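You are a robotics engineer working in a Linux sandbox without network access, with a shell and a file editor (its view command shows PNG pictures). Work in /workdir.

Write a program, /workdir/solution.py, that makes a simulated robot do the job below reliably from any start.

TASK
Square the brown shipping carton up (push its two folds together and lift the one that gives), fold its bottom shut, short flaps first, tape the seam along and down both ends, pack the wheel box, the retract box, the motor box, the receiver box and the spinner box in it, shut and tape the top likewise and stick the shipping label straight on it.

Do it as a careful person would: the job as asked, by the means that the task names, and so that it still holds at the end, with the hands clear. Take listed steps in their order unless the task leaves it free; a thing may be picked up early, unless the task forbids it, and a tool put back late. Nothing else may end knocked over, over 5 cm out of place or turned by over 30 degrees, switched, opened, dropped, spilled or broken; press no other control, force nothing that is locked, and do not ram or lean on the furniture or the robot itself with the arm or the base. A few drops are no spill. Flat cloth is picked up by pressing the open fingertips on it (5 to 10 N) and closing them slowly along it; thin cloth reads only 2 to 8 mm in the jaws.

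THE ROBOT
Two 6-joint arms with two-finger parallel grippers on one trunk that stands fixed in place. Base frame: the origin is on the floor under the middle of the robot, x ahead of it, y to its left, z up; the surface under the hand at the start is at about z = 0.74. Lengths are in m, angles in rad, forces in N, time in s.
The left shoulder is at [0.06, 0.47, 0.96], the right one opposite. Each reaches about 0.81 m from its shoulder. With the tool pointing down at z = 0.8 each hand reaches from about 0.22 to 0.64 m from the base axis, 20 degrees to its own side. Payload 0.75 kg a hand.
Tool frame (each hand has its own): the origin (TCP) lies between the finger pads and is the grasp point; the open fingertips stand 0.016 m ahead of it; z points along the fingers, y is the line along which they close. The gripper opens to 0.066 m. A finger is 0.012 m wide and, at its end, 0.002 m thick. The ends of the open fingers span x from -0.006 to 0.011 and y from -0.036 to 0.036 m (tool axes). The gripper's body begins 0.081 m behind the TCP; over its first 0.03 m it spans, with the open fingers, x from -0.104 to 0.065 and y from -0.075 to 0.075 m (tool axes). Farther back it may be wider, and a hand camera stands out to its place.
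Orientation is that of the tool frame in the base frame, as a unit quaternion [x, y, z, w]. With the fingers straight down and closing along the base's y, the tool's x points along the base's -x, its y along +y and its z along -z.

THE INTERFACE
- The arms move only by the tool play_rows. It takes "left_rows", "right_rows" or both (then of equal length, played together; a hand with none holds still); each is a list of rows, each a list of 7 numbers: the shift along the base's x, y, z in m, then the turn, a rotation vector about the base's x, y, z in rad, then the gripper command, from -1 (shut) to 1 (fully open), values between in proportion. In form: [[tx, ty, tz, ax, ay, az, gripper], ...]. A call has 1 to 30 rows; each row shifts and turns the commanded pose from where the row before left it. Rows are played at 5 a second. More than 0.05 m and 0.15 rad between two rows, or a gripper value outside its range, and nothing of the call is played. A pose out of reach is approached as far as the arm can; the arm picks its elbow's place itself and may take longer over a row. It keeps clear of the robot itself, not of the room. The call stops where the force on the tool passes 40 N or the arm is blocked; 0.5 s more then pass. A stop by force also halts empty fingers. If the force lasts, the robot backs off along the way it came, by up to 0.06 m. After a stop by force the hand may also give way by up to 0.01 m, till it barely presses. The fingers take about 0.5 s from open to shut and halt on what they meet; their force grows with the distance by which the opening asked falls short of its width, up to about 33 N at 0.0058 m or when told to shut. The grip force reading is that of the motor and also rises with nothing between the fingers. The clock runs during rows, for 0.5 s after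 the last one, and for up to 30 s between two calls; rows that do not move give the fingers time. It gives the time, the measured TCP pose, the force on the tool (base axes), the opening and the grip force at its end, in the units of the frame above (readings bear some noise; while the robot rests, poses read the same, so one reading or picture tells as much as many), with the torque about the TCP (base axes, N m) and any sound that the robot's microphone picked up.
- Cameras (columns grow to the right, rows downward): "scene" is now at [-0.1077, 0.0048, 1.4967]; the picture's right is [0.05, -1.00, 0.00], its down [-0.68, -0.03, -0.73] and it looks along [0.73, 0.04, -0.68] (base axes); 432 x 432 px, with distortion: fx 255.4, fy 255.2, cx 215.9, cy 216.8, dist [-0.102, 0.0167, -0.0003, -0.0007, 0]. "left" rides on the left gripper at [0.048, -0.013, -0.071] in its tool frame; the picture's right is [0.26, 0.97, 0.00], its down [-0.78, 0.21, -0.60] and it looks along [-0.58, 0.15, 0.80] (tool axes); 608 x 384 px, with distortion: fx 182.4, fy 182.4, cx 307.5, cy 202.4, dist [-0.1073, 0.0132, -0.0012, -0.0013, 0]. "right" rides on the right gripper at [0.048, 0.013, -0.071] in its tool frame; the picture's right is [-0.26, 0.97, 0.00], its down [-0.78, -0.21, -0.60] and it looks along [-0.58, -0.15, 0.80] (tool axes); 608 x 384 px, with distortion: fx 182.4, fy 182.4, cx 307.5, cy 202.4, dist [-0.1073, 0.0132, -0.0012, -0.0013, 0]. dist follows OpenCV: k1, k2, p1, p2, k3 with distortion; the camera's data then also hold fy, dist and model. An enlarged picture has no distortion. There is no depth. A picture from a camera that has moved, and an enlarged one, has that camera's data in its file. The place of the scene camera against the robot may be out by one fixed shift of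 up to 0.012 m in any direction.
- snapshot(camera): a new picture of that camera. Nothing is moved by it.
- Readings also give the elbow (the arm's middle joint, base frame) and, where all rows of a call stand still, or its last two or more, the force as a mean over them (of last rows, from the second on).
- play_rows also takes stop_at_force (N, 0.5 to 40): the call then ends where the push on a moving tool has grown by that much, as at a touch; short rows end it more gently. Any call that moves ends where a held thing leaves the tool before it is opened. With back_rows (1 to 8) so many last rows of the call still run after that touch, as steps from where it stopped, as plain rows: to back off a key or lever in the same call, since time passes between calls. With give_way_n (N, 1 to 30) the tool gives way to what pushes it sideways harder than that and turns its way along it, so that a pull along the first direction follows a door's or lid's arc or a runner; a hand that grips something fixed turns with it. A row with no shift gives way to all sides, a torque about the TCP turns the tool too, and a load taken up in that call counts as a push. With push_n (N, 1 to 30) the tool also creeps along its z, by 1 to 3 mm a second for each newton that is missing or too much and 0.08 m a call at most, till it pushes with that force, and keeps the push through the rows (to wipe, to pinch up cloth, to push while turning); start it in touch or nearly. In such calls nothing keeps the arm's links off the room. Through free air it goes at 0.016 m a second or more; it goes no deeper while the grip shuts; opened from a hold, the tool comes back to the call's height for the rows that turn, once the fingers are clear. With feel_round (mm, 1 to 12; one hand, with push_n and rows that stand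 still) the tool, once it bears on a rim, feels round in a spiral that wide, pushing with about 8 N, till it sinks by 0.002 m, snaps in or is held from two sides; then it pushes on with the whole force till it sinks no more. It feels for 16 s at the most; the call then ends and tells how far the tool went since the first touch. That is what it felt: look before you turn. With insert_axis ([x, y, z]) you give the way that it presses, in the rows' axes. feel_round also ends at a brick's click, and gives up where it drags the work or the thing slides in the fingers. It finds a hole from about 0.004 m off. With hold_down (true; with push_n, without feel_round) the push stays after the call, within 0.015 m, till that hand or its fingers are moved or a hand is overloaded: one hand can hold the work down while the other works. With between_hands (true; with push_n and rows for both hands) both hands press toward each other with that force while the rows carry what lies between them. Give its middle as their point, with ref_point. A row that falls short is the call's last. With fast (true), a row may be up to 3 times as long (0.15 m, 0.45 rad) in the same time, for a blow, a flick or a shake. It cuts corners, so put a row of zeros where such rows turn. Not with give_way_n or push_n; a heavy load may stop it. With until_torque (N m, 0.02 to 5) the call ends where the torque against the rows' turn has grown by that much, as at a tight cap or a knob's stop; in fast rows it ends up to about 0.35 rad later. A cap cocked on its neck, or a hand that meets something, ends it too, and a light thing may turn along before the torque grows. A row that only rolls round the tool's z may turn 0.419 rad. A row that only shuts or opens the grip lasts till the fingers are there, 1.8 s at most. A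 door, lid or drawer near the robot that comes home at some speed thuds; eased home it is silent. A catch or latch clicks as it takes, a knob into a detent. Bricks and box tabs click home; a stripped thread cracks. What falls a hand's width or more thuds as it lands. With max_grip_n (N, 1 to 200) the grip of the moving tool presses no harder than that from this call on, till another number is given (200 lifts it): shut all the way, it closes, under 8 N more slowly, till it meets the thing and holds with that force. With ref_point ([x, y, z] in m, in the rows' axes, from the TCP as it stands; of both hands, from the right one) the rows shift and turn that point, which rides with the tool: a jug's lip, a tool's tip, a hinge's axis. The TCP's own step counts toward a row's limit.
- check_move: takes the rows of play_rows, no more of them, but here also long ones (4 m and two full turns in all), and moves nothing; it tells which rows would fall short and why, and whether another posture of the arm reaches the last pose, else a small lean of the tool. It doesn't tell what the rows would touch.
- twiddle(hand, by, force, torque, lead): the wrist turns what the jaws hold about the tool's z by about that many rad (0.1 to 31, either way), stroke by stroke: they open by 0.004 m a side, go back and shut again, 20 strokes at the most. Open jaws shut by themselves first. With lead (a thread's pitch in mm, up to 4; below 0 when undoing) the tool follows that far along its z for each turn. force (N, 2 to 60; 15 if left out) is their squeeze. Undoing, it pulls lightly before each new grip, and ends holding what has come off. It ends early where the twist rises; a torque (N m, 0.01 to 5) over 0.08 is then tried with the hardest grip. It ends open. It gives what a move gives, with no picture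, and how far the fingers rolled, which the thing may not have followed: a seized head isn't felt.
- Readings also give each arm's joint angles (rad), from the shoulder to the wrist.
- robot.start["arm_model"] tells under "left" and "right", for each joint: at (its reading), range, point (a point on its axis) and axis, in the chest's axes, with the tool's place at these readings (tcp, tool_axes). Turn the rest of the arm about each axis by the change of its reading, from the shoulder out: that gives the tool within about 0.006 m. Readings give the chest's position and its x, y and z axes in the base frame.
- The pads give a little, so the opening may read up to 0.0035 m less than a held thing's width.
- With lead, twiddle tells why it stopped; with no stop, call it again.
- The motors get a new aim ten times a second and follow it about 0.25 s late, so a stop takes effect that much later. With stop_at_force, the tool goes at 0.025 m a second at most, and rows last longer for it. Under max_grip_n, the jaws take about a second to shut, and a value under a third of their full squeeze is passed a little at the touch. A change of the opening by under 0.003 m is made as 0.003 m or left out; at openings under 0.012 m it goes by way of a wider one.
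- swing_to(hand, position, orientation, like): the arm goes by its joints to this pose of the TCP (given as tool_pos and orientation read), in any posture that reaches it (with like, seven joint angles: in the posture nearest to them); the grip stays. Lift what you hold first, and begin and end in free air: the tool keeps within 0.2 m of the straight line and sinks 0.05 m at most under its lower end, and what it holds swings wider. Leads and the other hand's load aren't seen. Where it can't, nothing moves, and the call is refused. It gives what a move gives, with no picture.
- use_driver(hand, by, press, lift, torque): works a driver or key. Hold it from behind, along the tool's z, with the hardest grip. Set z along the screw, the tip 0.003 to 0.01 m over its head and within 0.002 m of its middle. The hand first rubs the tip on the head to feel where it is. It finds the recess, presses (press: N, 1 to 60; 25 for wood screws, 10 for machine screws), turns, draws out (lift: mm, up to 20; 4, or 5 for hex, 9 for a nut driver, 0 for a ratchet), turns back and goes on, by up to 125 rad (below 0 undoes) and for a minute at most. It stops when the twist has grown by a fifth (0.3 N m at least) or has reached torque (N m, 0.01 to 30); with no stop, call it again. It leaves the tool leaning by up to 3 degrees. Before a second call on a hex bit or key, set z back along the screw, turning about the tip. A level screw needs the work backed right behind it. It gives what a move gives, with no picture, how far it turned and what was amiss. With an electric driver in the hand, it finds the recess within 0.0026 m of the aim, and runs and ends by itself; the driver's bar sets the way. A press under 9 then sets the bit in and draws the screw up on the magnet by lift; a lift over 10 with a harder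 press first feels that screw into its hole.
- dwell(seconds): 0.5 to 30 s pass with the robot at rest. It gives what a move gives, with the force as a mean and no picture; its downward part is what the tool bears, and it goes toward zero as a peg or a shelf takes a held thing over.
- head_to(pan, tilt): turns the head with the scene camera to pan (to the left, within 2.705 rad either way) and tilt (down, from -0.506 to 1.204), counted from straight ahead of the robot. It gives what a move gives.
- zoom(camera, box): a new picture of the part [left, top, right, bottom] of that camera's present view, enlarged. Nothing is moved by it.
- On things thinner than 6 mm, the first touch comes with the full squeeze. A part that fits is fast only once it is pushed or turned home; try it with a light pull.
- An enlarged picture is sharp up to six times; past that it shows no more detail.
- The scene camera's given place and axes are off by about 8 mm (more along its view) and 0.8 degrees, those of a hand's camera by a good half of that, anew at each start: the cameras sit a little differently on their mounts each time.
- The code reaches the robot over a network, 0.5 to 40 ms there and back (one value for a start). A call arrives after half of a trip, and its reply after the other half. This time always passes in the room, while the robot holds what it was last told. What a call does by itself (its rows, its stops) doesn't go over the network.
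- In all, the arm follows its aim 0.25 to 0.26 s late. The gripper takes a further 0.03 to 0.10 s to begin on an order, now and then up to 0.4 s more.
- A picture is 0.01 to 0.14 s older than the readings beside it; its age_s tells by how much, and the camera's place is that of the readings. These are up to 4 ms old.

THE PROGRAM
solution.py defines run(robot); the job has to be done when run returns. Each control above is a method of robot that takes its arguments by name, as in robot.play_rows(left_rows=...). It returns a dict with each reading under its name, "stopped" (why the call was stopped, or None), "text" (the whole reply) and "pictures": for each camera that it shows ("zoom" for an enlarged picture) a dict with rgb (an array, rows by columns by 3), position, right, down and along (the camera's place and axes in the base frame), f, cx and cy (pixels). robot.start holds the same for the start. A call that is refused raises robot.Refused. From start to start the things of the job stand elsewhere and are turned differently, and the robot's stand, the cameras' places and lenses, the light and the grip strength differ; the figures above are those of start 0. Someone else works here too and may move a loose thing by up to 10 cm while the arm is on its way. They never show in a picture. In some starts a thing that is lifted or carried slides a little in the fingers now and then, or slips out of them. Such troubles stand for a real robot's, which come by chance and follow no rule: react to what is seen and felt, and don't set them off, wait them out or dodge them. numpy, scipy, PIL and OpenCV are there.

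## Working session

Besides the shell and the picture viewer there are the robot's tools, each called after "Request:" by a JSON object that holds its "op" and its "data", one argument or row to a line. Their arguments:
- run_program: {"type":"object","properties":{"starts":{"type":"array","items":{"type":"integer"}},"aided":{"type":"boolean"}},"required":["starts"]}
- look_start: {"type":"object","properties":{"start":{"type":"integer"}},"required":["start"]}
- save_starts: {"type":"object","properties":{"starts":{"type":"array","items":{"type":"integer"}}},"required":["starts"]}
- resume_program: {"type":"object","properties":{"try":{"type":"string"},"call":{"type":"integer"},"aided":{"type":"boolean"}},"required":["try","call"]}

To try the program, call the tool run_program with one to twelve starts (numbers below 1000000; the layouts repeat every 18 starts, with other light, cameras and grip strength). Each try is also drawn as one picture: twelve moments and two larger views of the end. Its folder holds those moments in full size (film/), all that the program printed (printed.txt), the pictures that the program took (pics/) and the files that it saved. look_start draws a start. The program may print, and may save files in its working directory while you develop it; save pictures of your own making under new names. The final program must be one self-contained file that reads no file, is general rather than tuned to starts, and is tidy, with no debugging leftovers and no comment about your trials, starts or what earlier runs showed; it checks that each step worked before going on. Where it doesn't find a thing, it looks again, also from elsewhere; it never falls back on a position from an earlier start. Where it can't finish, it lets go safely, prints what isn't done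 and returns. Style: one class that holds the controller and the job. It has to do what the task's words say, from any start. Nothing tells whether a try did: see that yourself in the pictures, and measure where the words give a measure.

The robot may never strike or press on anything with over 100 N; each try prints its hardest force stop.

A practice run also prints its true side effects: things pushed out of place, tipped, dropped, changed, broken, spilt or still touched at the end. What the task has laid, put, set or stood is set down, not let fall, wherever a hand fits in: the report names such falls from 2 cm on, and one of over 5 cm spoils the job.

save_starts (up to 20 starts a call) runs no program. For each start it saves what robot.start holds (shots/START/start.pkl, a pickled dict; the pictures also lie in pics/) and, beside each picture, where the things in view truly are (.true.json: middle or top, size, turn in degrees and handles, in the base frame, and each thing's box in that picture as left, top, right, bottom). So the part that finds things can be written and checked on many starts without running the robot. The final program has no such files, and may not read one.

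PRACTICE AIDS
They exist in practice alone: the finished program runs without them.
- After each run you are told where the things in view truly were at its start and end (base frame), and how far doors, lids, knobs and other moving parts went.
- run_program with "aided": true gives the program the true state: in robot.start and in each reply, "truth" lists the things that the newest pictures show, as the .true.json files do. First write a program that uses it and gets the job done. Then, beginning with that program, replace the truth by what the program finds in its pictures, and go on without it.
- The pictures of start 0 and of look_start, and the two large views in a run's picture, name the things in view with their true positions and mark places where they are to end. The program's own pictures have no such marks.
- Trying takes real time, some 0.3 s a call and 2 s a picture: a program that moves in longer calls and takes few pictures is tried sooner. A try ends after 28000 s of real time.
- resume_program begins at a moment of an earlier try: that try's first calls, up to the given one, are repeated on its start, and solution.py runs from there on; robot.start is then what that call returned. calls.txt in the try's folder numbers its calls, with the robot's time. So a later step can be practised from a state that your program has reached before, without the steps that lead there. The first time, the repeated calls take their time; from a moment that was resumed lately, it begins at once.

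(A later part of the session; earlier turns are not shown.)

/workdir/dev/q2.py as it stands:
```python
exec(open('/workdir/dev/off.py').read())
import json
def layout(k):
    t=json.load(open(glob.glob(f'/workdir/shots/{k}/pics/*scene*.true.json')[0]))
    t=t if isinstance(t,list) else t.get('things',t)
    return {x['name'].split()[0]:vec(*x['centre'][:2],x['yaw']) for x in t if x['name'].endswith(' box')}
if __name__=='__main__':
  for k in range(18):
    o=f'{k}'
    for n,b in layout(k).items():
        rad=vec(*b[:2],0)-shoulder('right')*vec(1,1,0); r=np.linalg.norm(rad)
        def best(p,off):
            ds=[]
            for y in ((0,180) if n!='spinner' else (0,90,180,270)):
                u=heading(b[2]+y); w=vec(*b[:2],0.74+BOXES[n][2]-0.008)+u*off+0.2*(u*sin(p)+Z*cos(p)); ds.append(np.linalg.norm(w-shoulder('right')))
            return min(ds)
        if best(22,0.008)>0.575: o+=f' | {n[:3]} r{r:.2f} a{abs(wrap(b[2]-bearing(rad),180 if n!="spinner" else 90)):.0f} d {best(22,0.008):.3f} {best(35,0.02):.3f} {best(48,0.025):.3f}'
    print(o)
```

```bash
cd /workdir; wc -l src/*.py; cat src/g_pack.py; cat dev/n7.py; cat dev/mk.sh dev/whole.sh
```

```text
  166 src/a_geometry.py
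  210 src/b_vision.py
  205 src/c_arms.py
  148 src/d_sight.py
  389 src/e_carton.py
  219 src/f_tape.py
  164 src/g_pack.py
   97 src/h_label.py
   61 src/y_job.py
    4 src/z_run.py
 1663 total

    # The boxes

    def fit_box(self, name, view, guesses, spread):
        """Place, turn and height of a box's middle."""
        return self.locate(box_layers(name), [view], lambda x: flat_pose(*x), guesses, spread)

    def find_box(self, name):
        """Look for a box on the table, from more and more sides."""
        level = TABLE + BOXES[name][2] / 2
        for camera, outlook in (('scene', None), ('right', None), ('right', 4), ('right', 0), ('scene', 0)):
            if outlook is not None:
                self.travel(right=shifted(forward('right', OUTLOOKS[outlook]), Z * 0.05))
            spots = self.patches(self.look(camera), name, level, 0.03)
            for x, y in [spot for spot in spots if np.linalg.norm(spot - shoulder('right')[:2]) < 0.8][:5]:
                guesses = [vec(x, y, yaw, level) for yaw in range(0, 180, 30)]
                place, quality = self.fit_box(name, self.look(camera, vec(x, y, level), 0.2), guesses, vec(0.015, 0.015, 12, 0.0001))
                if quality > 0.65:
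                    return place
        raise RuntimeError(f'the {name} box is not found')

    def box_grasp(self, name, place):
        """The turn from the box's way to the hand's, and the hand's pose on the box when so turned.

        The hand leans towards the shoulder as much as the reach asks for, or away from it if the wrist would be straight.
        """
        size, behind = BOXES[name], STOWAGE[name][1]
        home = bearing(shoulder('right')[:2] - place[:2])
        askew = wrap(place[2] - home, 90 if size[0] < 0.058 else 180)
        for yaw in (home + askew, home + 180 + np.copysign(max(abs(askew), 14), askew)):
            box = flat_pose(*place[:2], yaw, place[3])
            for lean in range(STOWAGE[name][3][1] - 4, 29):
                grasp = vec(behind, 0, max(0.024, size[2] - 0.012) - size[2] / 2), leaning(X * lean, x=X)
                if stretch('right', compose(box, grasp)) < 0.56:
                    break
            postures = [inverse('right', shifted(compose(box, grasp), Z * rise)) for rise in np.linspace(0, 0.15, 4)]
            if all(q is None or q[4] > 0.22 for q in postures):
                break
        return yaw - place[2], grasp

    def close_in(self, name, place, hand, *rises):
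        """Lower the hand towards the pose that the function gives, looking on the way; the box's place, if it has stayed."""
        self.travel(right=shifted(hand(place), Z * 0.11))
        for rise in rises:
            self.glide(right=shifted(hand(place), Z * rise))
            self.settle('right', within=0.0015)
            seen, quality = self.fit_box(name, self.look('right'), [place], vec(0.008, 0.008, 6, 0.002))
            if quality < 0.5 or np.linalg.norm((seen - place)[:2]) > 0.018:
                return None
            place = seen
        return place

    def draw_box(self, name, place):
        """Draw a box that is out of reach nearer, the pad of one finger on its top and the other finger before it."""
        def tip(place, rise=0.0, back=0.0):
            edge = 0.5 / np.abs(way @ turn(Z, place[2]) / BOXES[name]).max()
            spot = vec(*place[:2], TABLE + BOXES[name][2] + rise) + way * (edge - inset + back)
            return tip_at(spot, leaning(way * lean, y=-way), 0.003, opening / 2)

        home = (shoulder('right') - place[[0, 1, 3]]) * vec(1, 1, 0)
        way, inset = unit(home), BOXES[name][2] / 2
        lean = np.interp(np.linalg.norm(home), [0.65, 0.77], [15, 50])
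        opening = (inset + 0.008) / cos(lean)
        self.jaws['right'] = opening / 0.033 - 1
        if (place := self.close_in(name, place, tip, 0.05)) is not None:
            self.glide(0.015, right=tip(place, 0.008))
            self.settle('right', within=0.003, tries=2)
            self.glide(0.01, {'right': -Z * 3}, right=tip(place))
            self.glide(0.008, {'right': way * 2 - Z * 3}, right=tip(place, 0, 0.07))

    def grip_box(self, name, place, turned, grasp):
        """Grip a box; gives its pose in the hand, if it is there."""
        def hand(place):
            return compose(flat_pose(*place + vec(0, 0, turned, 0)), grasp)

        self.jaws['right'] = 1
        if (place := self.close_in(name, place, hand, 0.06, 0.036)) is None:
            return None
        self.glide(0.01, right=shifted(hand(place), Z * 0.032))
        self.settle('right', within=0.0012)
        self.glide(0.01, right=hand(place))
        self.settle('right', within=0.003, tries=2)
        if np.linalg.norm(self.miss('right')[:3]) < 0.007:
            self.grip(4, right=-1)
            if -0.006 < self.gap('right') - BOXES[name][1] < 0.004:
                self.box_home = hand(place)
                return placed(invert(self.pose('right')), place[[0, 1, 3]]) * vec(1, 0, 1), grasp[1].T
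            self.grip(right=1)
        return None

    def pack_box(self, name):
        for _ in range(8):
            place = self.find_box(name)
            if np.all(np.abs((place[:2] - self.place[:2]) @ turn(Z, self.place[2])[:2, :2]) < (LONG, WIDE)):
                return
            turned, grasp = self.box_grasp(name, place)
            if stretch('right', compose(flat_pose(*place + vec(0, 0, turned, 0)), grasp)) > 0.574:
                self.draw_box(name, place)
            elif held := self.grip_box(name, place, turned, grasp):
                return self.stow_box(name, held)
            self.rise(0.88, 'right')
            self.park('right')
        raise RuntimeError(f'the {name} box cannot be taken')

    def feel_box(self, name, held):
        """How the box sits in the fingers, as the hand camera sees it."""
        def pose_of(x):
            return compose((vec(x[0], 0, x[1]), turn(Y, x[2])), held)

        hand = self.pose('right')
        x, quality = self.locate(box_layers(name), [self.look('right')], lambda x: compose(hand, pose_of(x)),
                                 [np.zeros(3)], vec(0.005, 0.003, 5))
        return pose_of(x) if quality > 0.5 else held

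    def stow_box(self, name, held):
        """Lower the held box into the carton, slide it to its place and let go."""
        def hand(along, lean, level):
            c, d, W = self.axes()
            R = leaning(-d * lean, x=-d)
            corners = placed((np.zeros(3), R @ held[1]), CUBE * BOXES[name])
            return c + d * along + Z * (level - corners[:, 2].min()) - R @ held[0], R

        under, _, sinking, set_down = STOWAGE[name]
        level = TABLE + 2 * BOARD + 0.001
        while under:
            level, under = level + BOXES[under][2], STOWAGE[under][0]
        rim = self.middle()[2] + TALL + BOARD + FLAP
        self.rise(0.87, 'right')
        self.rise(rim + 0.06, 'right')
        self.hover(lambda: {'right': hand(0.0, 28, rim + 0.025)})
        self.settle('right', within=0.003)
        held = self.feel_box(name, held)
        try:
            self.glide(right=[hand(0.0, 28, rim), hand(*sinking, rim - 0.075)])
            self.settle('right')
            self.glide(0.015, right=hand(*sinking, level + 0.02))
            self.settle('right')
        except RuntimeError:
            if self.gap('right') > 0.01:
                raise
            self.grip(right=1)
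            self.glide(0.015, right=hand(*sinking, level + 0.005))
            self.grip(4, right=-1)
        self.glide(0.008, right=[hand(*sinking, level + 0.005), hand(*set_down, level + 0.004), hand(*set_down, level - 0.003)])
        if self.miss('right')[2] > 0.018:
            raise RuntimeError(f'the {name} box does not go into the carton')
        self.grip(right=1)
        self.relax('right')
        self.box_home = None
        self.glide(right=[hand(*set_down, level + 0.03), hand(*sinking, max(level + 0.04, rim - 0.075)), hand(0.0, 28, rim + 0.025)])
        c, d, W = self.axes()
        guess = np.r_[(c + d * set_down[0])[:2], self.place[2], level + BOXES[name][2] / 2]
        quality = self.fit_box(name, self.look('right'), [guess], vec(0.012, 0.008, 6, 0.002))[1]
        self.park('right')
        if quality < 0.0:
            raise RuntimeError(f'the {name} box is not seen in the carton')

    def return_box(self):
        if self.gap('right') > 0.03:
            self.travel(right=shifted(self.box_home, Z * 0.11))
            self.glide(0.015, right=self.box_home)
            self.grip(right=1)
            self.rise(0.88, 'right')
        self.box_home = None
def boxline(s,name,tag='',snap=True):
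    if snap: s.look('scene')
    t=s.T.get(name+' box')
    if not t: return
    c,d,W=s.axes(); p=vec(*t['centre'])
    print(f"[{s.n}] {tag} {name} {I(p,1e3)} yaw {t['yaw']} tilt {t['tilt']} | s,w {I([(p-c)@d,(p-c)@W],1e3)} age {s.n-t['n']} g {s.gap('right')*1e3:.0f} hand {I(s.pose('right')[0],1e3)} e {I(s.miss('right')[:3],1e3)} T {I(s.trim['right'],1e3)}")
_fb=Dev.fit_box
def fb(s,name,view,g,sp):
    x,q=_fb(s,name,view,g,sp); t=s.T.get(name+' box')
    if t: print(f"   f{_K[0]} {name} {view['camera']} q{q:.2f} err {I(x[:2]-t['centre'][:2],1e3)} {wrap(x[2]-t['yaw'],90):.0f} z {(x[3]-t['centre'][2])*1e3:.0f}")
    return x,q
Dev.fit_box=fb
if DRY:
    exec(open('/workdir/dev/q2.py').read().split('\n',1)[1].split("if __name")[0].replace('import json','import json,glob')); L=layout(5); L['receiver'][0]=0.5
    Dev.find_box=lambda s,n:np.r_[L[n],TABLE+BOXES[n][2]/2]; Dev.gap=lambda s,h:(0.05 if h=="right" else 0.022) if s.jaws[h]<0 else 0.066; BOXES={k:np.r_[v[0],0.05,v[2]] for k,v in BOXES.items()}
if DRY: Dev.find_label=lambda s:flat_pose(0.52,0.465,0,0.815)
def labline(s,tag=''):
    s.look('scene'); t=s.T.get('shipping label'); c,d,W=s.axes()
    if t: p=vec(*t['centre'])-c; print(f"[{s.n}] {tag} label s,w,z {I([p@d,p@W,p[2]-s.top()],1e3)} yaw {wrap(t['yaw']+90-s.place[2],180):.0f} tilt {t['tilt']} ft {t.get('foot_top_z')} age {s.n-t['n']} e {I(s.miss('left')[:3],1e3)} F {I(s.now['left_contact_force'])}")
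def main(robot,S):
    s=Dev(robot); S.append(s); s.calibrate()
    for name in ('receiver','receiver','receiver','spinner'):
        p=s.find_box(name); a=vec(*s.T.get(name+' box',{'centre':Z})['centre']); s.draw_box(name,p); s.show('',['right']); s.rise(0.88,'right'); s.park('right'); s.look('scene')
        t=s.T.get(name+' box',{'centre':Z,'tilt':0,'yaw':0}); print(name,'moved',I(t['centre']-a,1e3),t['tilt'],t['yaw'])
    for n in BOXES: s.find_box(n)
    print(s.find_label()[0],s.find_gun()[0])
if DRY: L['receiver'][:]=0.715,-0.066,28; L['spinner'][:]=0.681,-0.251,161
#!/bin/bash
# usage: mk.sh main.py [state]   builds the dev solution and dry-runs it
cd /workdir; cat src/[a-y]_*.py dev/dv.py dev/g.py "$1" > solution.py; python3 dev/dry.py $2
#!/bin/bash
cd /workdir; cat dev/p1.py dev/full.py > dev/m8.py; printf 'def main(robot,S):\n    s=Dev(robot); S.append(s); job(s)\n' >> dev/m8.py;  bash dev/mk.sh dev/m8.py | grep -v 'left q'
```

```bash
cd /workdir; cat src/a_geometry.py src/c_arms.py
```

```text
import itertools
import re

import cv2
import numpy as np
from scipy.ndimage import gaussian_filter, map_coordinates, maximum_filter
from scipy.optimize import least_squares
from scipy.spatial.transform import Rotation

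HANDS = ('left', 'right')
CAMERAS = ('scene',) + HANDS
SIDE = {'left': 1, 'right': -1}
X, Y, Z = np.eye(3)
TABLE = 0.74

# Arm: joint limits, stiffness (N m/rad) and the lag that friction causes (rad).
LOW = np.array([-3.054, -1.815, 0.035, -3.054, -1.833, -3.054])
HIGH = np.array([3.054, 1.222, 3.107, 3.054, 2.199, 3.054])
STIFFNESS = np.array([50.0, 250.0, 240.0, 70.0, 40.0, 10.0])
FRICTION = np.array([0.002, 0.012, 0.006, 0.004, 0.005, 0.004])
MAX_TRIM = np.array([0.16, 0.07, 0.05, 0.08, 0.12, 0.25])
TIP = 0.016


def vec(*values):
    return np.array(values, float)


def unit(v):
    return v / np.linalg.norm(v)


def sin(degrees):
    return np.sin(np.radians(degrees))


def cos(degrees):
    return np.cos(np.radians(degrees))


def heading(degrees):
    return vec(cos(degrees), sin(degrees), 0)


def bearing(v):
    return np.degrees(np.arctan2(v[1], v[0]))


def wrap(degrees, period=360):
    return (degrees + period / 2) % period - period / 2


def spin(rotvec):
    return cv2.Rodrigues(np.asarray(rotvec, float))[0]


def turn(axis, degrees):
    return spin(axis * np.radians(degrees))


def rotvec_of(R):
    return Rotation.from_matrix(R).as_rotvec()


def frame(z, x=None, y=None):
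    """Tool axes with the fingers along z, and x or y as near to the given way as can be."""
    z = unit(z)
    x = np.cross(y, z) if x is None else x
    x = unit(x - z * (x @ z))
    return np.column_stack([x, np.cross(z, x), z])


def leaning(lean, x=None, y=None):
    """Tool axes with the fingers down, the wrist leaning the way of `lean` by its length in degrees."""
    angle = np.linalg.norm(lean)
    return frame(-Z * cos(angle) - lean * sin(angle) / max(angle, 1e-9), x, y)


def tip_at(point, R, x=0.0, y=0.0):
    """The pose that puts this place of the fingertips on the point."""
    return point - R @ vec(x, y, TIP), R


def shoulder(hand):
    return vec(0.06, 0.47 * SIDE[hand], 0.96)


def stretch(hand, pose):
    """The wrist's distance from the shoulder."""
    return np.linalg.norm(placed(pose, -Z * 0.2) - shoulder(hand))


def within_reach(hand, pose, most=0.595):
    """The pose, drawn level towards the shoulder as far as need be."""
    out = placed(pose, -Z * 0.2) - shoulder(hand)
    share = np.sqrt(most**2 - out[2] ** 2) / np.linalg.norm(out[:2])
    return shifted(pose, out * vec(1, 1, 0) * min(share - 1, 0))


def forward(hand, q):
    s = -SIDE[hand]
    R = spin(Z * s * q[0]) @ spin(Y * q[1])
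    p = shoulder(hand) + R @ vec(0.0596, 0, 0.3)
    R = R @ spin(Y * q[2])
    p = p + R[:, 2] * 0.3
    R = R @ spin(Z * s * q[3]) @ spin(Y * q[4]) @ spin(Z * s * q[5])
    return p + R[:, 2] * 0.2, R


def inverse(hand, pose):
    """Joint angles for a pose, with the wrist bent down; None if out of reach."""
    p, R = pose
    s, upper, kink = -SIDE[hand], np.hypot(0.0596, 0.3), np.arctan2(0.0596, 0.3)
    w = p - R[:, 2] * 0.2 - shoulder(hand)
    d = np.linalg.norm(w)
    if not 0.05 < d < upper + 0.2995:
        return None
    q0 = np.arctan2(w[1], w[0])
    q1 = np.arctan2(np.hypot(w[0], w[1]), w[2]) - np.arccos((upper**2 + d * d - 0.09) / (2 * upper * d)) - kink
    q2 = np.pi - np.arccos((upper**2 + 0.09 - d * d) / (0.6 * upper)) + kink
    M = (spin(Z * q0) @ spin(Y * (q1 + q2))).T @ R
    q = vec(s * q0, q1, q2, s * np.arctan2(M[1, 2], M[0, 2]),
            np.arccos(np.clip(M[2, 2], -1, 1)), s * np.arctan2(M[2, 1], -M[2, 0]))
    return q if np.all(q > LOW + 0.02) and np.all(q < HIGH - 0.02) else None


def offset(a, b):
    """Shift and turn from pose a to pose b."""
    return np.r_[b[0] - a[0], rotvec_of(b[1] @ a[1].T)]


def jacobian(hand, q):
    here = forward(hand, q)
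    return np.column_stack([offset(here, forward(hand, q + d)) for d in np.eye(6) * 1e-4]) * 1e4


def between(a, b, t):
    d = offset(a, b) * t
    return a[0] + d[:3], spin(d[3:]) @ a[1]


def steps(a, b, shift, angle):
    d = offset(a, b)
    return max(1, int(np.ceil(max(np.linalg.norm(d[:3]) / shift, np.linalg.norm(d[3:]) / angle))))


def shifted(pose, shift):
    return pose[0] + shift, pose[1]


def compose(a, b):
    return a[0] + a[1] @ b[0], a[1] @ b[1]


def invert(pose):
    return -pose[1].T @ pose[0], pose[1].T


def nudged(pose, change):
    """The pose shifted and turned in its own axes."""
    return compose(pose, (change[:3], spin(change[3:6])))


def in_step(stages):
    """Turn a list of the hands' poses into a list of poses for each hand."""
    return {h: [stage[h] for stage in stages] for h in stages[0]}


# Where the carton is worked on: x, y and the way of its seam.
FLAT_X = 0.445
STAND_PLACE = vec(0.375, 0.02, 90)
TAPE_PLACE = vec(0.37, 0.06, 41)
TURN_PLACE = vec(0.38, 0.02, 47)

# Two stacks that leave the near short flap room to swing. For each box: the box under it, how far behind
# its middle it is held, and its middle along the seam with the hand's lean, as it sinks and as it is let go.
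STOWAGE = {'wheel': (None, 0.016, (0.04, 28), (0.072, 30)), 'retract': ('wheel', 0.016, (0.04, 28), (0.072, 30)),
           'motor': (None, 0.0, (-0.022, 15), (-0.008, 18)), 'receiver': ('retract', 0.012, (0.04, 28), (0.072, 31)),
           'spinner': ('motor', 0.0, (-0.012, 18), (0.007, 18))}

# Joint angles from which the hand cameras look at the flat carton.
OUTLOOKS = np.array([[0.5, 0.6, 1.0, 0.35, 1.7, -0.3], [0.0, 0.33, 1.7, 0.74, 1.38, -1.36], [0.27, 0.34, 1.76, 0.68, 1.11, -2.1],
                     [0.55, -0.04, 2.2, 0.52, 0.51, -1.02], [0.75, 0.17, 1.9, 0.0, 0.67, 0.22], [0.65, 0.09, 2.0, -0.05, 0.66, 1.36],
                     [1.1, 0.06, 1.76, -0.55, 1.17, 1.13], [0.62, 0.5, 1.1, -0.08, 1.62, 1.3]])


class Packer:
    def __init__(self, robot):
        self.robot = robot
        self.now = robot.start
        self.bias = {h: np.zeros(6) for h in HANDS}  # true joint angles less their readings
        self.trim = {h: np.zeros(6) for h in HANDS}  # lead of the aim that carries the load
        self.lead = {h: np.zeros(6) for h in HANDS}  # lead of the aim that overcomes friction
        self.aim = {h: self.reading(h) for h in HANDS}  # what the motors were last told
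        self.goal = {h: self.joints(h) for h in HANDS}  # where the joints are meant to be
        self.jaws = {h: 1.0 for h in HANDS}
        self.heard = ''
        self.adrift = set()  # hands whose aim the robot has cut short
        self.gain = {c: np.ones(3) for c in CAMERAS}  # white balance
        self.slip = {c: np.zeros(6) for c in CAMERAS}  # errors of the cameras on their mounts
        self.lens = {}
        self.stance = 'lying'
        self.place = vec(0.42, 0.01, 90, 2)  # the carton's x, y, way of its seam and angle between its walls
        self.gun = None  # the tape gun's pose in the left hand
        self.gun_home = self.gun_place = None  # where it belongs while it is away, and where it was lifted from
        self.strips = []  # for each strip of tape on the seam, whether it was heard to stay whole
        self.box_home = None  # the right hand's pose where it picked up the box that it holds
        self.upper, self.lower = np.zeros(4), np.zeros(4)  # angles of the carton's flaps
        self.expected = []  # the state that the carton is being brought into, till it is seen

    # Arms

    def call(self, name, **arguments):
        reply = getattr(self.robot, name)(**arguments)
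        if 'left_tool_pos' in reply:
            self.now = reply
        self.heard += ' '.join(line for line in reply['text'].splitlines() if line.startswith('heard'))
        return reply

    def reading(self, hand):
        return np.array(self.now[hand + '_tool_pos']), Rotation.from_quat(self.now[hand + '_orientation']).as_matrix()

    def joints(self, hand):
        return np.delete(self.now[hand + '_joint angles'], 2) + self.bias[hand]

    def pose(self, hand):
        return forward(hand, self.joints(hand))

    def target(self, hand):
        return forward(hand, self.goal[hand])

    def gap(self, hand):
        return self.now[hand + '_finger_gap']

    def span(self):
        """The distance between the two hands' fingertips."""
        left, right = (placed(self.pose(h), Z * TIP) for h in HANDS)
        return np.linalg.norm(left - right)

    def solve(self, hand, pose):
        """Joint angles for the pose, or for one a little short of it where the arm is stretched."""
        reached = within_reach(hand, pose, 0.603)
        q = inverse(hand, reached)
        if q is None or np.linalg.norm(reached[0] - pose[0]) > 0.03:
            raise RuntimeError(f'the {hand} hand cannot reach {pose[0].round(3)}')
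        return q

    def drive(self, paths, push={}, again=4):
        """Play lists of joint angles, one per hand, with the leads for load and friction added."""
        rows, stages = {h: [] for h in paths}, []
        last, gaps = {h: self.joints(h) for h in paths}, {h: self.gap(h) for h in paths}
        for i in range(max(map(len, paths.values()))):
            aims = {}
            for h, path in paths.items():
                q = self.goal[h] = path[min(i, len(path) - 1)]
                way = q - last[h]
                self.lead[h] = np.where(np.abs(way) > 0.002, FRICTION * np.sign(way), self.lead[h] * (i > 0))
                last[h] = q
                lead = self.trim[h] + self.lead[h] + self.strain(h, push.get(h, np.zeros(3)))
                aims[h] = forward(h, np.clip(q - self.bias[h] + lead, LOW, HIGH))
            parts = max(steps(self.aim[h], aims[h], 0.049, 0.147) for h in paths)
            stages += [i] * parts
            for h in paths:
                rows[h] += [[*map(float, offset(self.aim[h], aims[h]) / parts), float(self.jaws[h])]] * parts
                self.aim[h] = aims[h]
        for first in range(0, len(stages), 30):
            reply = self.call('play_rows', **{h + '_rows': rows[h][first:first + 30] for h in paths})
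            self.adrift |= {h for h in paths if h + ' hand out of reach' in reply['text']}
            if reply['stopped']:
                self.adrift |= set(paths)
                self.aim.update({h: self.reading(h) for h in paths})
                row = re.search(r'row (\d+).*left the tool', reply['stopped'])
                if row and again and all(self.gap(h) > 0.3 * gaps[h] - 0.0003 for h in paths):
                    i = stages[first + int(row[1]) - 1]
                    return self.drive({h: path[min(i, len(path) - 1):] for h, path in paths.items()}, push, again - 1)
                self.goal.update({h: self.joints(h) for h in paths})
                self.relax(*paths)
                raise RuntimeError(f'a move was cut short ({reply["stopped"]})')

    def route(self, paths, shift, angle):
        """Joint angles along straight lines through lists of poses, in step for both hands."""
        paths = {h: path if isinstance(path, list) else [path] for h, path in paths.items()}
        here = {h: self.target(h) for h in paths}
        out = {h: [] for h in paths}
        for i in range(max(map(len, paths.values()))):
            there = {h: path[min(i, len(path) - 1)] for h, path in paths.items()}
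            count = max(steps(here[h], there[h], shift, angle) for h in paths)
            for h in paths:
                out[h] += [self.solve(h, between(here[h], there[h], (k + 1) / count)) for k in range(count)]
            here = there
        return out

    def glide(self, shift=0.03, push={}, **paths):
        """Move along straight lines through poses, without feedback on the way; `push` gives forces to put on."""
        self.drive(self.route(paths, shift, 0.12), push)

    def travel(self, **poses):
        """Move through free air, joint by joint."""
        paths = {}
        for h, pose in poses.items():
            q0, q1 = self.goal[h], self.solve(h, pose)
            marks = [forward(h, q0 + (q1 - q0) * t) for t in np.linspace(0, 1, 11)]
            count = max(steps(a, b, 0.004, 0.013) for a, b in zip(marks, marks[1:]))
            paths[h] = [q0 + (q1 - q0) * (k + 1) / count for k in range(count)]
        self.drive(paths)

    def learn_load(self, hand):
        """Take over as load whatever part of the joints' lag friction cannot explain."""
        q = inverse(hand, self.aim[hand])
        if q is not None:
            lag = q + self.bias[hand] - self.joints(hand) - self.strain(hand, np.zeros(3))
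            self.trim[hand] = np.clip(np.clip(self.trim[hand], lag - FRICTION, lag + FRICTION), -MAX_TRIM, MAX_TRIM)

    def strain(self, hand, push):
        """How far the joints give under a push of the fingertips or the roller, and under the gun's weight."""
        J, R = jacobian(hand, self.goal[hand]), self.target(hand)[1]
        loads = [(Z * TIP, push)]
        if hand == 'left' and self.gun:
            loads = [(self.gun[0], push), (placed(self.gun, GUN_CENTRE), Z * GUN_WEIGHT)]
        return sum(np.r_[force, np.cross(R @ point, force)] for point, force in loads) @ J / STIFFNESS

    def relax(self, *hands):
        for h in hands:
            self.trim[h] = np.zeros(6)

    def creep(self, shift, **paths):
        """Move through poses in short steps, making up for the load."""
        route = self.route(paths, shift, shift * 10)
        for qs in zip(*route.values()):
            for h in route:
                self.learn_load(h)
            self.drive({h: [q] for h, q in zip(route, qs)})

    def miss(self, hand):
        return offset(self.target(hand), self.pose(hand))

    def settle(self, *hands, within=0.002, tries=4):
        for _ in range(tries):
            late = [h for h in hands if np.linalg.norm(self.miss(h) * vec(1, 1, 1, 0.1, 0.1, 0.1)) > within]
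            if not late:
                return
            for h in late:
                self.learn_load(h)
            self.drive({h: [self.goal[h]] for h in late})

    def grip(self, rows=3, most=200, **jaws):
        self.jaws.update(jaws)
        self.call('play_rows', max_grip_n=most, **{h + '_rows': [[0.0] * 6 + [float(g)]] * rows for h, g in jaws.items()})

    def swing(self, hand, pose):
        """Give the motors a fresh aim."""
        q = self.goal[hand] = self.solve(hand, pose)
        self.adrift.discard(hand)
        p, R = self.aim[hand] = forward(hand, q - self.bias[hand])
        self.call('swing_to', hand=hand, position=p.tolist(), orientation=Rotation.from_matrix(R).as_quat().tolist(),
                  like=np.insert(q - self.bias[hand], 2, 0).tolist())

    def rise(self, height, *hands):
        self.relax(*hands)
        low = [h for h in hands if self.target(h)[0][2] < height - 0.01]
        if low:
            self.glide(0.04, **{h: within_reach(h, shifted(self.target(h), Z * (height - self.target(h)[0][2]))) for h in low})

    def park(self, *hands):
        """Out of the way, with the hand cameras facing the middle of the table."""
        self.relax(*hands)
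        self.jaws.update(dict.fromkeys(hands, 1))
        poses = {h: (vec(0.33, 0.38 * SIDE[h], 1.06), frame(-Z, x=Y * SIDE[h])) for h in hands}
        self.travel(**poses)
        for h in self.adrift & set(hands):
            self.swing(h, poses[h])
```

```bash
cd /workdir; cat src/b_vision.py src/d_sight.py
```

```text
# Carton: half its inner length, width and height, the flaps' length and the board's thickness.
LONG, WIDE, TALL, FLAP, BOARD = 0.12, 0.085, 0.0467, 0.085, 0.004
DIAGONAL = bearing(vec(LONG + BOARD, WIDE + BOARD))
BOXES = {'wheel': vec(0.085, 0.054, 0.03), 'retract': vec(0.08, 0.048, 0.032), 'motor': vec(0.075, 0.054, 0.04),
         'receiver': vec(0.066, 0.044, 0.024), 'spinner': vec(0.056, 0.054, 0.042)}
LABEL = vec(0.114, 0.076, 0.0004)
LABEL_LEVEL = TABLE + 0.075
LABEL_GRASP = tip_at(X * (0.014 - LABEL[0] / 2), turn(Z, -30) @ frame(X, y=Z))
ROLL = vec(-0.1085, 0.058, 0)
GUN_CENTRE, GUN_WEIGHT = vec(-0.12, 0.045, 0), 3.5
GUN_PINCH, GUN_LEAN = vec(-0.19, 0.0335, -0.016), 42
CARD_RGB = vec(0.6, 0.47, 0.32)

# Colours: hue and its spread in degrees, least and most saturation, least brightness.
COLOURS = {'warm': (31, 22, 0.2, 0.7, 0.2), 'carton': (31, 11, 0.3, 0.64, 0.08), 'tape': (34, 9, 0.62, 1.1, 0.12), 'gun': (3, 12, 0.27, 1.1, 0.12),
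           'wheel': (48, 8, 0.55, 1.1, 0.2), 'retract': (40, 100, -1, 0.17, 0.27), 'motor': (219, 10, 0.48, 1.1, 0.08),
           'receiver': (140, 30, 0.27, 1.1, 0.08), 'spinner': (3, 12, 0.45, 1.1, 0.12), 'label': (40, 100, -1, 0.17, 0.55)}
FINGERS = np.array([[[x, y * side, z] for xs, ys, z in (((-0.003, 0.009), (0.033, 0.035), 0.015),
                                                        ((-0.006, 0.0155), (0.033, 0.044), -0.013))
                     for x in xs for y in ys] for side in (-1, 1)])
CUBE = np.array([[i, j, k] for i in (-0.5, 0.5) for j in (-0.5, 0.5) for k in (-0.5, 0.5)])


def block(middle, *edges):
    return middle + CUBE @ np.array(edges)


def slab(start, end, rise, thickness):
    """A board that stands on the line from start to end."""
    return block((start + end + rise + thickness) / 2, end - start, rise, thickness)


def disc(middle, radius, height):
    return np.array([middle + heading(a) * radius + Z * height * k for a in range(0, 360, 15) for k in (-0.5, 0.5)])


def placed(pose, solids):
    return pose[0] + solids @ pose[1].T


def flat_pose(x, y, yaw, z):
    return vec(x, y, z), turn(Z, yaw)


def gun_layers():
    """The tape gun's coloured parts: origin in the roller, z along it, the handle towards -x."""
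    handle = np.tile(block(vec(-0.2355, 0.0335, 0), X * 0.121, Y * 0.022, Z * 0.028), (6, 1))
    ribbon = np.tile(slab(vec(-0.06, 0.085, -0.024), vec(-0.006, -0.008, -0.024), Z * 0.048, X * 0.001), (6, 1))
    return [(np.array([handle, disc(ROLL + Z * 0.025, 0.038, 0.001)]), ['gun']),
            (np.array([handle, disc(ROLL, 0.055, 0.048), ribbon]), ['gun', 'tape'])]


def gun_grasp(lay, lean=GUN_LEAN):
    """The hand's pose on the gun that lies thus."""
    return compose(lay, tip_at(GUN_PINCH, leaning(-X * lean, x=X)))


def cramped(lay):
    """Whether the gun that lies thus is too near the trunk for the leaning hand."""
    return placed(lay, GUN_PINCH)[0] < 0.365


def alike(lay, other):
    return np.linalg.norm(placed(lay, GUN_CENTRE) - placed(other, GUN_CENTRE)) < 0.02 and lay[1][:, 0] @ other[1][:, 0] > cos(10)


def box_layers(name):
    return [(CUBE[None] * BOXES[name], [name])]


def label_solids(droop):
    """The label in three parts, hanging from its -x end."""
    parts = [turn(Y, droop * k) @ X * LABEL[0] / 3 for k in (0, 1, 1.3)]
    ends = np.cumsum([-X * LABEL[0] / 2] + parts, axis=0)
    return np.array([block(end + part / 2, part, Y * LABEL[1], Z * LABEL[2]) for end, part in zip(ends, parts)])


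def carton_solids(shear, upper, lower):
    """Walls and flaps, x along the seam and z along the tube. Flaps go right, far, left, near; 90 is shut."""
    across = heading(shear) * WIDE
    corners = [-X * LONG - across, X * LONG - across, X * LONG + across, -X * LONG + across]
    solids = []
    for i, (a, b) in enumerate(zip(corners, corners[1:] + corners[:1])):
        along = unit(b - a)
        out = np.cross(along, Z)
        solids.append(slab(a - Z * TALL, b - Z * TALL, 2 * TALL * Z, out * BOARD))
        for up, angle in ((Z, upper[i]), (-Z, lower[i])):
            hinge = up * (TALL + BOARD * (i % 2 == 0))
            solids.append(slab(a + hinge + along * 0.003, b + hinge - along * 0.003,
                               FLAP * (up * cos(angle) - out * sin(angle)), BOARD * (out * cos(angle) + up * sin(angle))))
    return np.array(solids)


def carton_pose(stance, x, y, seam, shear):
    """Lying, its upper flaps point to the left of the way `seam`; on stilts, it stands on its lower flaps."""
    if stance == 'lying':
        return vec(x, y, TABLE + BOARD + WIDE * sin(shear)), turn(Z, seam) @ turn(X, -90)
    return vec(x, y, TABLE + TALL + BOARD + (FLAP if stance == 'on stilts' else BOARD)), turn(Z, seam)


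def make_view(picture, gain):
    rgb, f = picture['rgb'], vec(picture['f'], picture.get('fy', picture['f']))
    centre = vec(picture['cx'], picture['cy'])
    if picture.get('dist') is not None:
        rgb = cv2.undistort(rgb, np.array([[f[0], 0, centre[0]], [0, f[1], centre[1]], Z]), np.array(picture['dist']))
    axes = np.column_stack([picture['right'], picture['down'], picture['along']])
    return tinted({'rgb': cv2.GaussianBlur(rgb.astype(np.float32) / 255, (0, 0), 0.7), 'f': f, 'centre': centre,
                   'pose': (np.array(picture['position']), axes)}, gain)


def tinted(view, gain):
    rgb = (view['rgb'] * gain).astype(np.float32)
    h, s, v = cv2.split(cv2.cvtColor(rgb, cv2.COLOR_RGB2HSV))
    return dict(view, rgb=rgb, hsv=(np.where(s < 0.075, 40, h), s, v))


def eye(view, bias, slip):
    """Where the camera truly was, given the joints' errors and its own error on its mount."""
    pose = view['mount'][0] + slip[:3], spin(slip[3:]) @ view['mount'][1]
    return compose(forward(view['camera'], view['joints'] + bias), pose) if view['camera'] in HANDS else pose


def project(view, points):
    seen = (points - view['pose'][0]) @ view['pose'][1]
    return view['centre'] + view['f'] * seen[..., :2] / np.maximum(seen[..., 2:], 0.01)


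def likeness(view, *colours, dark=0):
    """1 where the view has one of the colours, `dark` where the dark robot may hide them, -1 elsewhere."""
    h, s, v = view['hsv']
    like = np.where((s < 0.3) & (v < 0.26) | (v < 0.08), dark, -1).astype(np.float32)
    for hue, spread, pale, rich, dim in (COLOURS[c] for c in colours):
        like[(np.abs(wrap(h - hue)) < spread) & (s > pale) & (s < rich) & (v > dim)] = 1
    return like


def paint(drawing, shape):
    cover = np.zeros(shape, np.uint8)
    for solid in np.clip(drawing * 16, -1e6, 1e6).astype(np.int32):
        cv2.fillConvexPoly(cover, cv2.convexHull(solid), 1, shift=4)
    return cover


def sample(image, pixels):
    return map_coordinates(image, [pixels[..., 1], pixels[..., 0]], order=1)


def trace(view, like, drawing, reach):
    """Match points of the drawn solids' common outline with edges of the coloured area near them."""
    marks = []
    for k, solid in enumerate(drawing):
        hull = cv2.convexHull(solid.astype(np.float32), returnPoints=False).ravel()
        for i, j in zip(hull, np.roll(hull, -1)):
            count = min(200, round(np.linalg.norm(solid[j] - solid[i]) / 5))
            marks += [(k, i, j, (n + 0.5) / count) for n in range(count)]
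    marks = np.reshape(marks, (-1, 4))
    (k, i, j), t = marks[:, :3].T.astype(int), marks[:, 3:]
    points, along = drawing[k, i] * (1 - t) + drawing[k, j] * t, drawing[k, j] - drawing[k, i]
    normals = along[:, ::-1] * vec(1, -1) / np.linalg.norm(along, axis=1, keepdims=True)
    cover = paint(drawing, like.shape).astype(np.float32)
    outer = (sample(cover, points + 2 * normals) + sample(cover, points + 5 * normals) < 0.2) \
        & (sample(cover, points - normals) > 0.5)
    span = np.arange(-reach - 3, reach + 3.1, 0.5)
    lines = points[:, None] + normals[:, None] * span[:, None]
    kind = sample(like, lines)
    rgb = np.stack([sample(view['rgb'][..., c], lines) for c in range(3)], -1)
    strength = np.linalg.norm(rgb[:, 7:-5] - rgb[:, 5:-7], axis=2) * (kind[:, :-12] > 0.5) * (kind[:, 12:] < -0.5)
    strength = strength * (1 - 0.5 * (span[6:-6] / reach) ** 2)
    found = outer & (strength.max(1) > 0.01)
    edges = lines[np.arange(len(lines)), 6 + strength.argmax(1)]
    open_to_view = outer & (np.abs(kind[:, [0, -1]]).min(1) > 0.5)
    return (k[found], i[found], j[found], t[found], normals[found], edges[found]), (found | open_to_view).sum()


def overlay(draw, guess, spread, likes):
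    """Roughly the parameters for which the drawn solids cover most of the coloured area and least else."""
    small = [like[::2, ::2] for like in likes]

    def score(x):
        return sum(like[paint(d / 2, like.shape) > 0].sum() for like, d in zip(small, draw(x)))

    x, best = guess, score(guess)
    for size in (1, 0.5, 0.25, 0.12, 0.06):
        for _ in range(12):
            before = best
            for step in np.r_[np.diag(spread), -np.diag(spread)] * size:
                if (new := score(x + step)) > best:
                    x, best = x + step, new
            if best == before:
                break
    return x, best


def fit(draw, x, guess, spread, views, likes, reaches):
    """The parameters that lay the outlines on the edges, and the share of the outlines that then has an edge."""
    for reach in reaches:
        traces = [trace(*seen, reach) for seen in zip(views, likes, draw(x))]

        def errors(x):
            gaps = [((d[k, i] * (1 - t) + d[k, j] * t - edges) * normals).sum(1)
                    for d, ((k, i, j, t, normals, edges), _) in zip(draw(x), traces)]
            gaps = np.concatenate(gaps)
            return np.r_[gaps / (1 + (3 * gaps / reach) ** 2) ** 0.25, 2 * (x - guess) / spread]

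        result = least_squares(errors, x, x_scale=spread, max_nfev=6)
        x = result.x
    near = np.abs(result.fun[:-len(x)]) < 1.3
    return x, near.sum() / max(20, sum(count for _, count in traces))



    # Sight

    def look(self, camera, middle=None, size=None):
        """A view from a camera; with a middle and a size, an enlarged one of that space."""
        joints = self.joints(camera) - self.bias[camera] if camera in HANDS else None
        if middle is None:
            picture = self.call('snapshot', camera=camera)['pictures'][camera]
        else:
            lens = self.corrected(dict(self.lens[camera], joints=joints))
            whole = vec(*lens['rgb'].shape[1::-1]) - 1
            part = whole * np.clip(size * lens['f'][0] / np.linalg.norm(middle - lens['pose'][0]) / whole[1], 0.17, 1)
            corner = np.clip(project(lens, middle) - part / 2, 0, whole - part)
            picture = self.call('zoom', camera=camera, box=[round(v) for v in (*corner, *corner + part)])['pictures']['zoom']
        view = make_view(picture, self.gain[camera])
        view.update(camera=camera, joints=joints, mount=view['pose'])
        if camera in HANDS:
            view['mount'] = compose(invert(forward(camera, joints)), view['pose'])
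        if middle is None:
            self.lens[camera] = view
        return self.corrected(view)

    def corrected(self, view):
        return dict(view, pose=eye(view, self.bias.get(view['camera']), self.slip[view['camera']]))

    def solids(self, place, upper, rocked=0.0):
        rock = Z * TALL - turn(X, rocked) @ Z * TALL, turn(X, rocked)
        return placed(compose(carton_pose(self.stance, *place), rock), carton_solids(place[3], upper, self.lower))

    def middle(self):
        return carton_pose(self.stance, *self.place)[0]

    def match(self, views, shear=0.5, flaps=1):
        """Fit the carton to the views and tell how well it fits; the numbers say how unsure its angles are."""
        likes = [likeness(v, 'carton', 'tape') for v in views]
        if self.stance == 'lying':
            shear, flaps = shear if shear > 1 else 0.01, 0.01

        def draw(x):
            solids = self.solids(x[:4], x[4:8], x[8])
            return [project(v, solids) for v in views]

        guess = np.r_[self.place, self.upper, 0]
        spread = np.r_[0.04, 0.04, 12, shear, np.ones(4) * flaps, 2 if self.stance == 'upright' and len(views) > 1 else 0.01]
        rough = overlay(lambda x: draw(np.r_[x, guess[4:]]), self.place, spread[:4] * vec(1, 1, 1, shear > 1), likes)[0]
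        x, quality = fit(draw, np.r_[rough, guess[4:]], guess, spread, views, likes, (10, 6, 3))
        return x[:4], x[4:8], quality

    def survey(self, cameras=CAMERAS, **unsure):
        """Find the carton anew and tell how far it is from where it was thought to be."""
        for size in (0.55, 0.9):
            place, upper, quality = self.match([self.look(c, self.middle(), size) for c in cameras], **unsure)
            if quality > 0.55:
                change = np.linalg.norm((place - self.place) * vec(1, 1, 0.002, 0))
                self.place, self.upper = place, upper
                return change
        raise RuntimeError('the carton is not seen in the shape that it should have')

    def tell_apart(self, *uppers):
        """Find whether the carton is as it was, as expected or has its upper flaps at one of these sets of angles."""
        states = [(self.stance, self.place, upper, self.lower) for upper in (self.upper, *uppers)] + self.expected
        views, qualities = [self.look(c, vec(0.4, 0.02, 0.82), 0.65) for c in CAMERAS], []
        for self.stance, self.place, self.upper, self.lower in states:
            qualities.append(self.match(views, shear=10, flaps=8)[2])
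        self.stance, self.place, self.upper, self.lower = states[np.argmax(qualities)]
        self.survey(shear=10, flaps=8)
        self.expected = []

    def locate(self, layers, views, pose_of, guesses, spread, dark=0):
        """Fit a thing, given as layers of solids with their colours, from the best of some guesses."""
        seen = [(v, solids, likeness(v, *colours, dark=dark)) for v in views for solids, colours in layers]
        likes = [like for _, _, like in seen]

        def draw(x):
            pose = pose_of(x)
            return [project(v, placed(pose, solids)) for v, solids, _ in seen]

        rough = max((overlay(draw, guess, spread, likes) for guess in guesses), key=lambda found: found[1])[0]
        return fit(draw, rough, rough, spread, [v for v, _, _ in seen], likes, (8, 5, 3))

    def patches(self, view, colour, z, radius):
        """Middles of the clearest patches of a colour, of about this radius, at a level over the table."""
        step = 0.005
        grid = np.stack(np.meshgrid(np.arange(0.15, 0.85, step), np.arange(-0.68, 0.68, step), z), -1)[:, :, 0]
        coloured = sample((likeness(view, colour) > 0).astype(float), project(view, grid))
        clarity = gaussian_filter(coloured, 0.6 * radius / step) - gaussian_filter(coloured, 1.8 * radius / step)
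        peaks = (clarity == maximum_filter(clarity, round(2 * radius / step))) & (clarity > 0.12)
        return grid[peaks][np.argsort(-clarity[peaks]), :2]

    def balance(self, views):
        """Take the white balance of a camera from the carton's board."""
        solids = self.solids(self.place, self.upper)
        board = [v['rgb'][(paint(project(v, solids), v['rgb'].shape[:2]) > 0) & (likeness(v, 'warm') > 0)] for v in views]
        if sum(map(len, board)) < 500:
            raise RuntimeError('the flat carton is not found')
        gain = CARD_RGB / np.median(np.concatenate(board), axis=0)
        self.gain[views[0]['camera']] *= gain
        return [tinted(v, gain) for v in views]

    def centre_on_fingers(self, views):
        """The shift of a hand camera on its mount, from the outline of the open fingers."""
        view = dict(views[0], rgb=np.percentile([v['rgb'] for v in views], 85, axis=0))
        dark = np.where(view['rgb'].max(2) < 0.3, 1, -1).astype(np.float32)
        return fit(lambda x: [project(dict(view, pose=shifted(view['mount'], x)), FINGERS)],
                   np.zeros(3), np.zeros(3), np.full(3, 0.005), [view], [dark], (14, 7, 3, 2))[0]

    def calibrate(self):
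        """Find the joints' and the cameras' errors from many views of the flat carton's outline."""
        self.call('head_to', pan=0.0, tilt=0.85)
        self.park(*HANDS)
        self.balance([self.look('scene')])
        for _ in range(3):
            self.survey(['scene'])
            views = {h: [self.look(h)] for h in HANDS}
            for q in OUTLOOKS:
                self.travel(**{h: forward(h, q) for h in HANDS})
                for h in HANDS:
                    views[h].append(self.look(h))
            self.park(*HANDS)
            if self.survey(['scene']) < 0.004 and self.adjust(views) > 0.7:
                return
        raise RuntimeError('the cameras do not agree about the flat carton')

    def adjust(self, views):
        views = {c: self.balance(v) for c, v in dict(views, scene=[self.look('scene', self.middle(), 0.6)]).items()}
        likes = {c: [likeness(v, 'carton') for v in views[c]] for c in CAMERAS}

        def draw(x, cameras=CAMERAS):
            solids = self.solids(np.r_[x[:3], self.place[3]], self.upper)
            errors = dict(zip(CAMERAS, x[3:].reshape(3, 2, 6)))
            return [project(dict(v, pose=eye(v, *errors[c])), solids) for c in cameras for v in views[c]]

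        arm, mount = vec(0.02, 0.02, 0.02, 0.04, 0.04, 0.05), np.repeat([0.0005, 0.005], 3)
        spread = np.r_[0.03, 0.03, 3, arm, np.repeat([0.008, 0.012], 3), arm, mount, arm, mount]
        guess = np.r_[self.place[:3], np.zeros(36)]
        for h, at in zip(HANDS, (15, 27)):
            guess[at + 6:at + 9] = self.centre_on_fingers(views[h])
        x = guess.copy()
        for h, at in zip(HANDS, (15, 27)):
            x[at:at + 6] = overlay(lambda b: draw(np.r_[x[:at], b, x[at + 6:]], [h]), np.zeros(6), arm, likes[h])[0]
        x, quality = fit(draw, x, guess, spread, *(sum((a[c] for c in CAMERAS), []) for a in (views, likes)), (12, 8, 4, 3, 3))
        self.place[:3] = x[:3]
        for c, (bias, slip) in zip(CAMERAS, x[3:].reshape(3, 2, 6)):
            self.slip[c] = slip
            if c in HANDS:
                self.goal[c] = self.goal[c] + bias - self.bias[c]
                self.bias[c] = bias
        return quality
```

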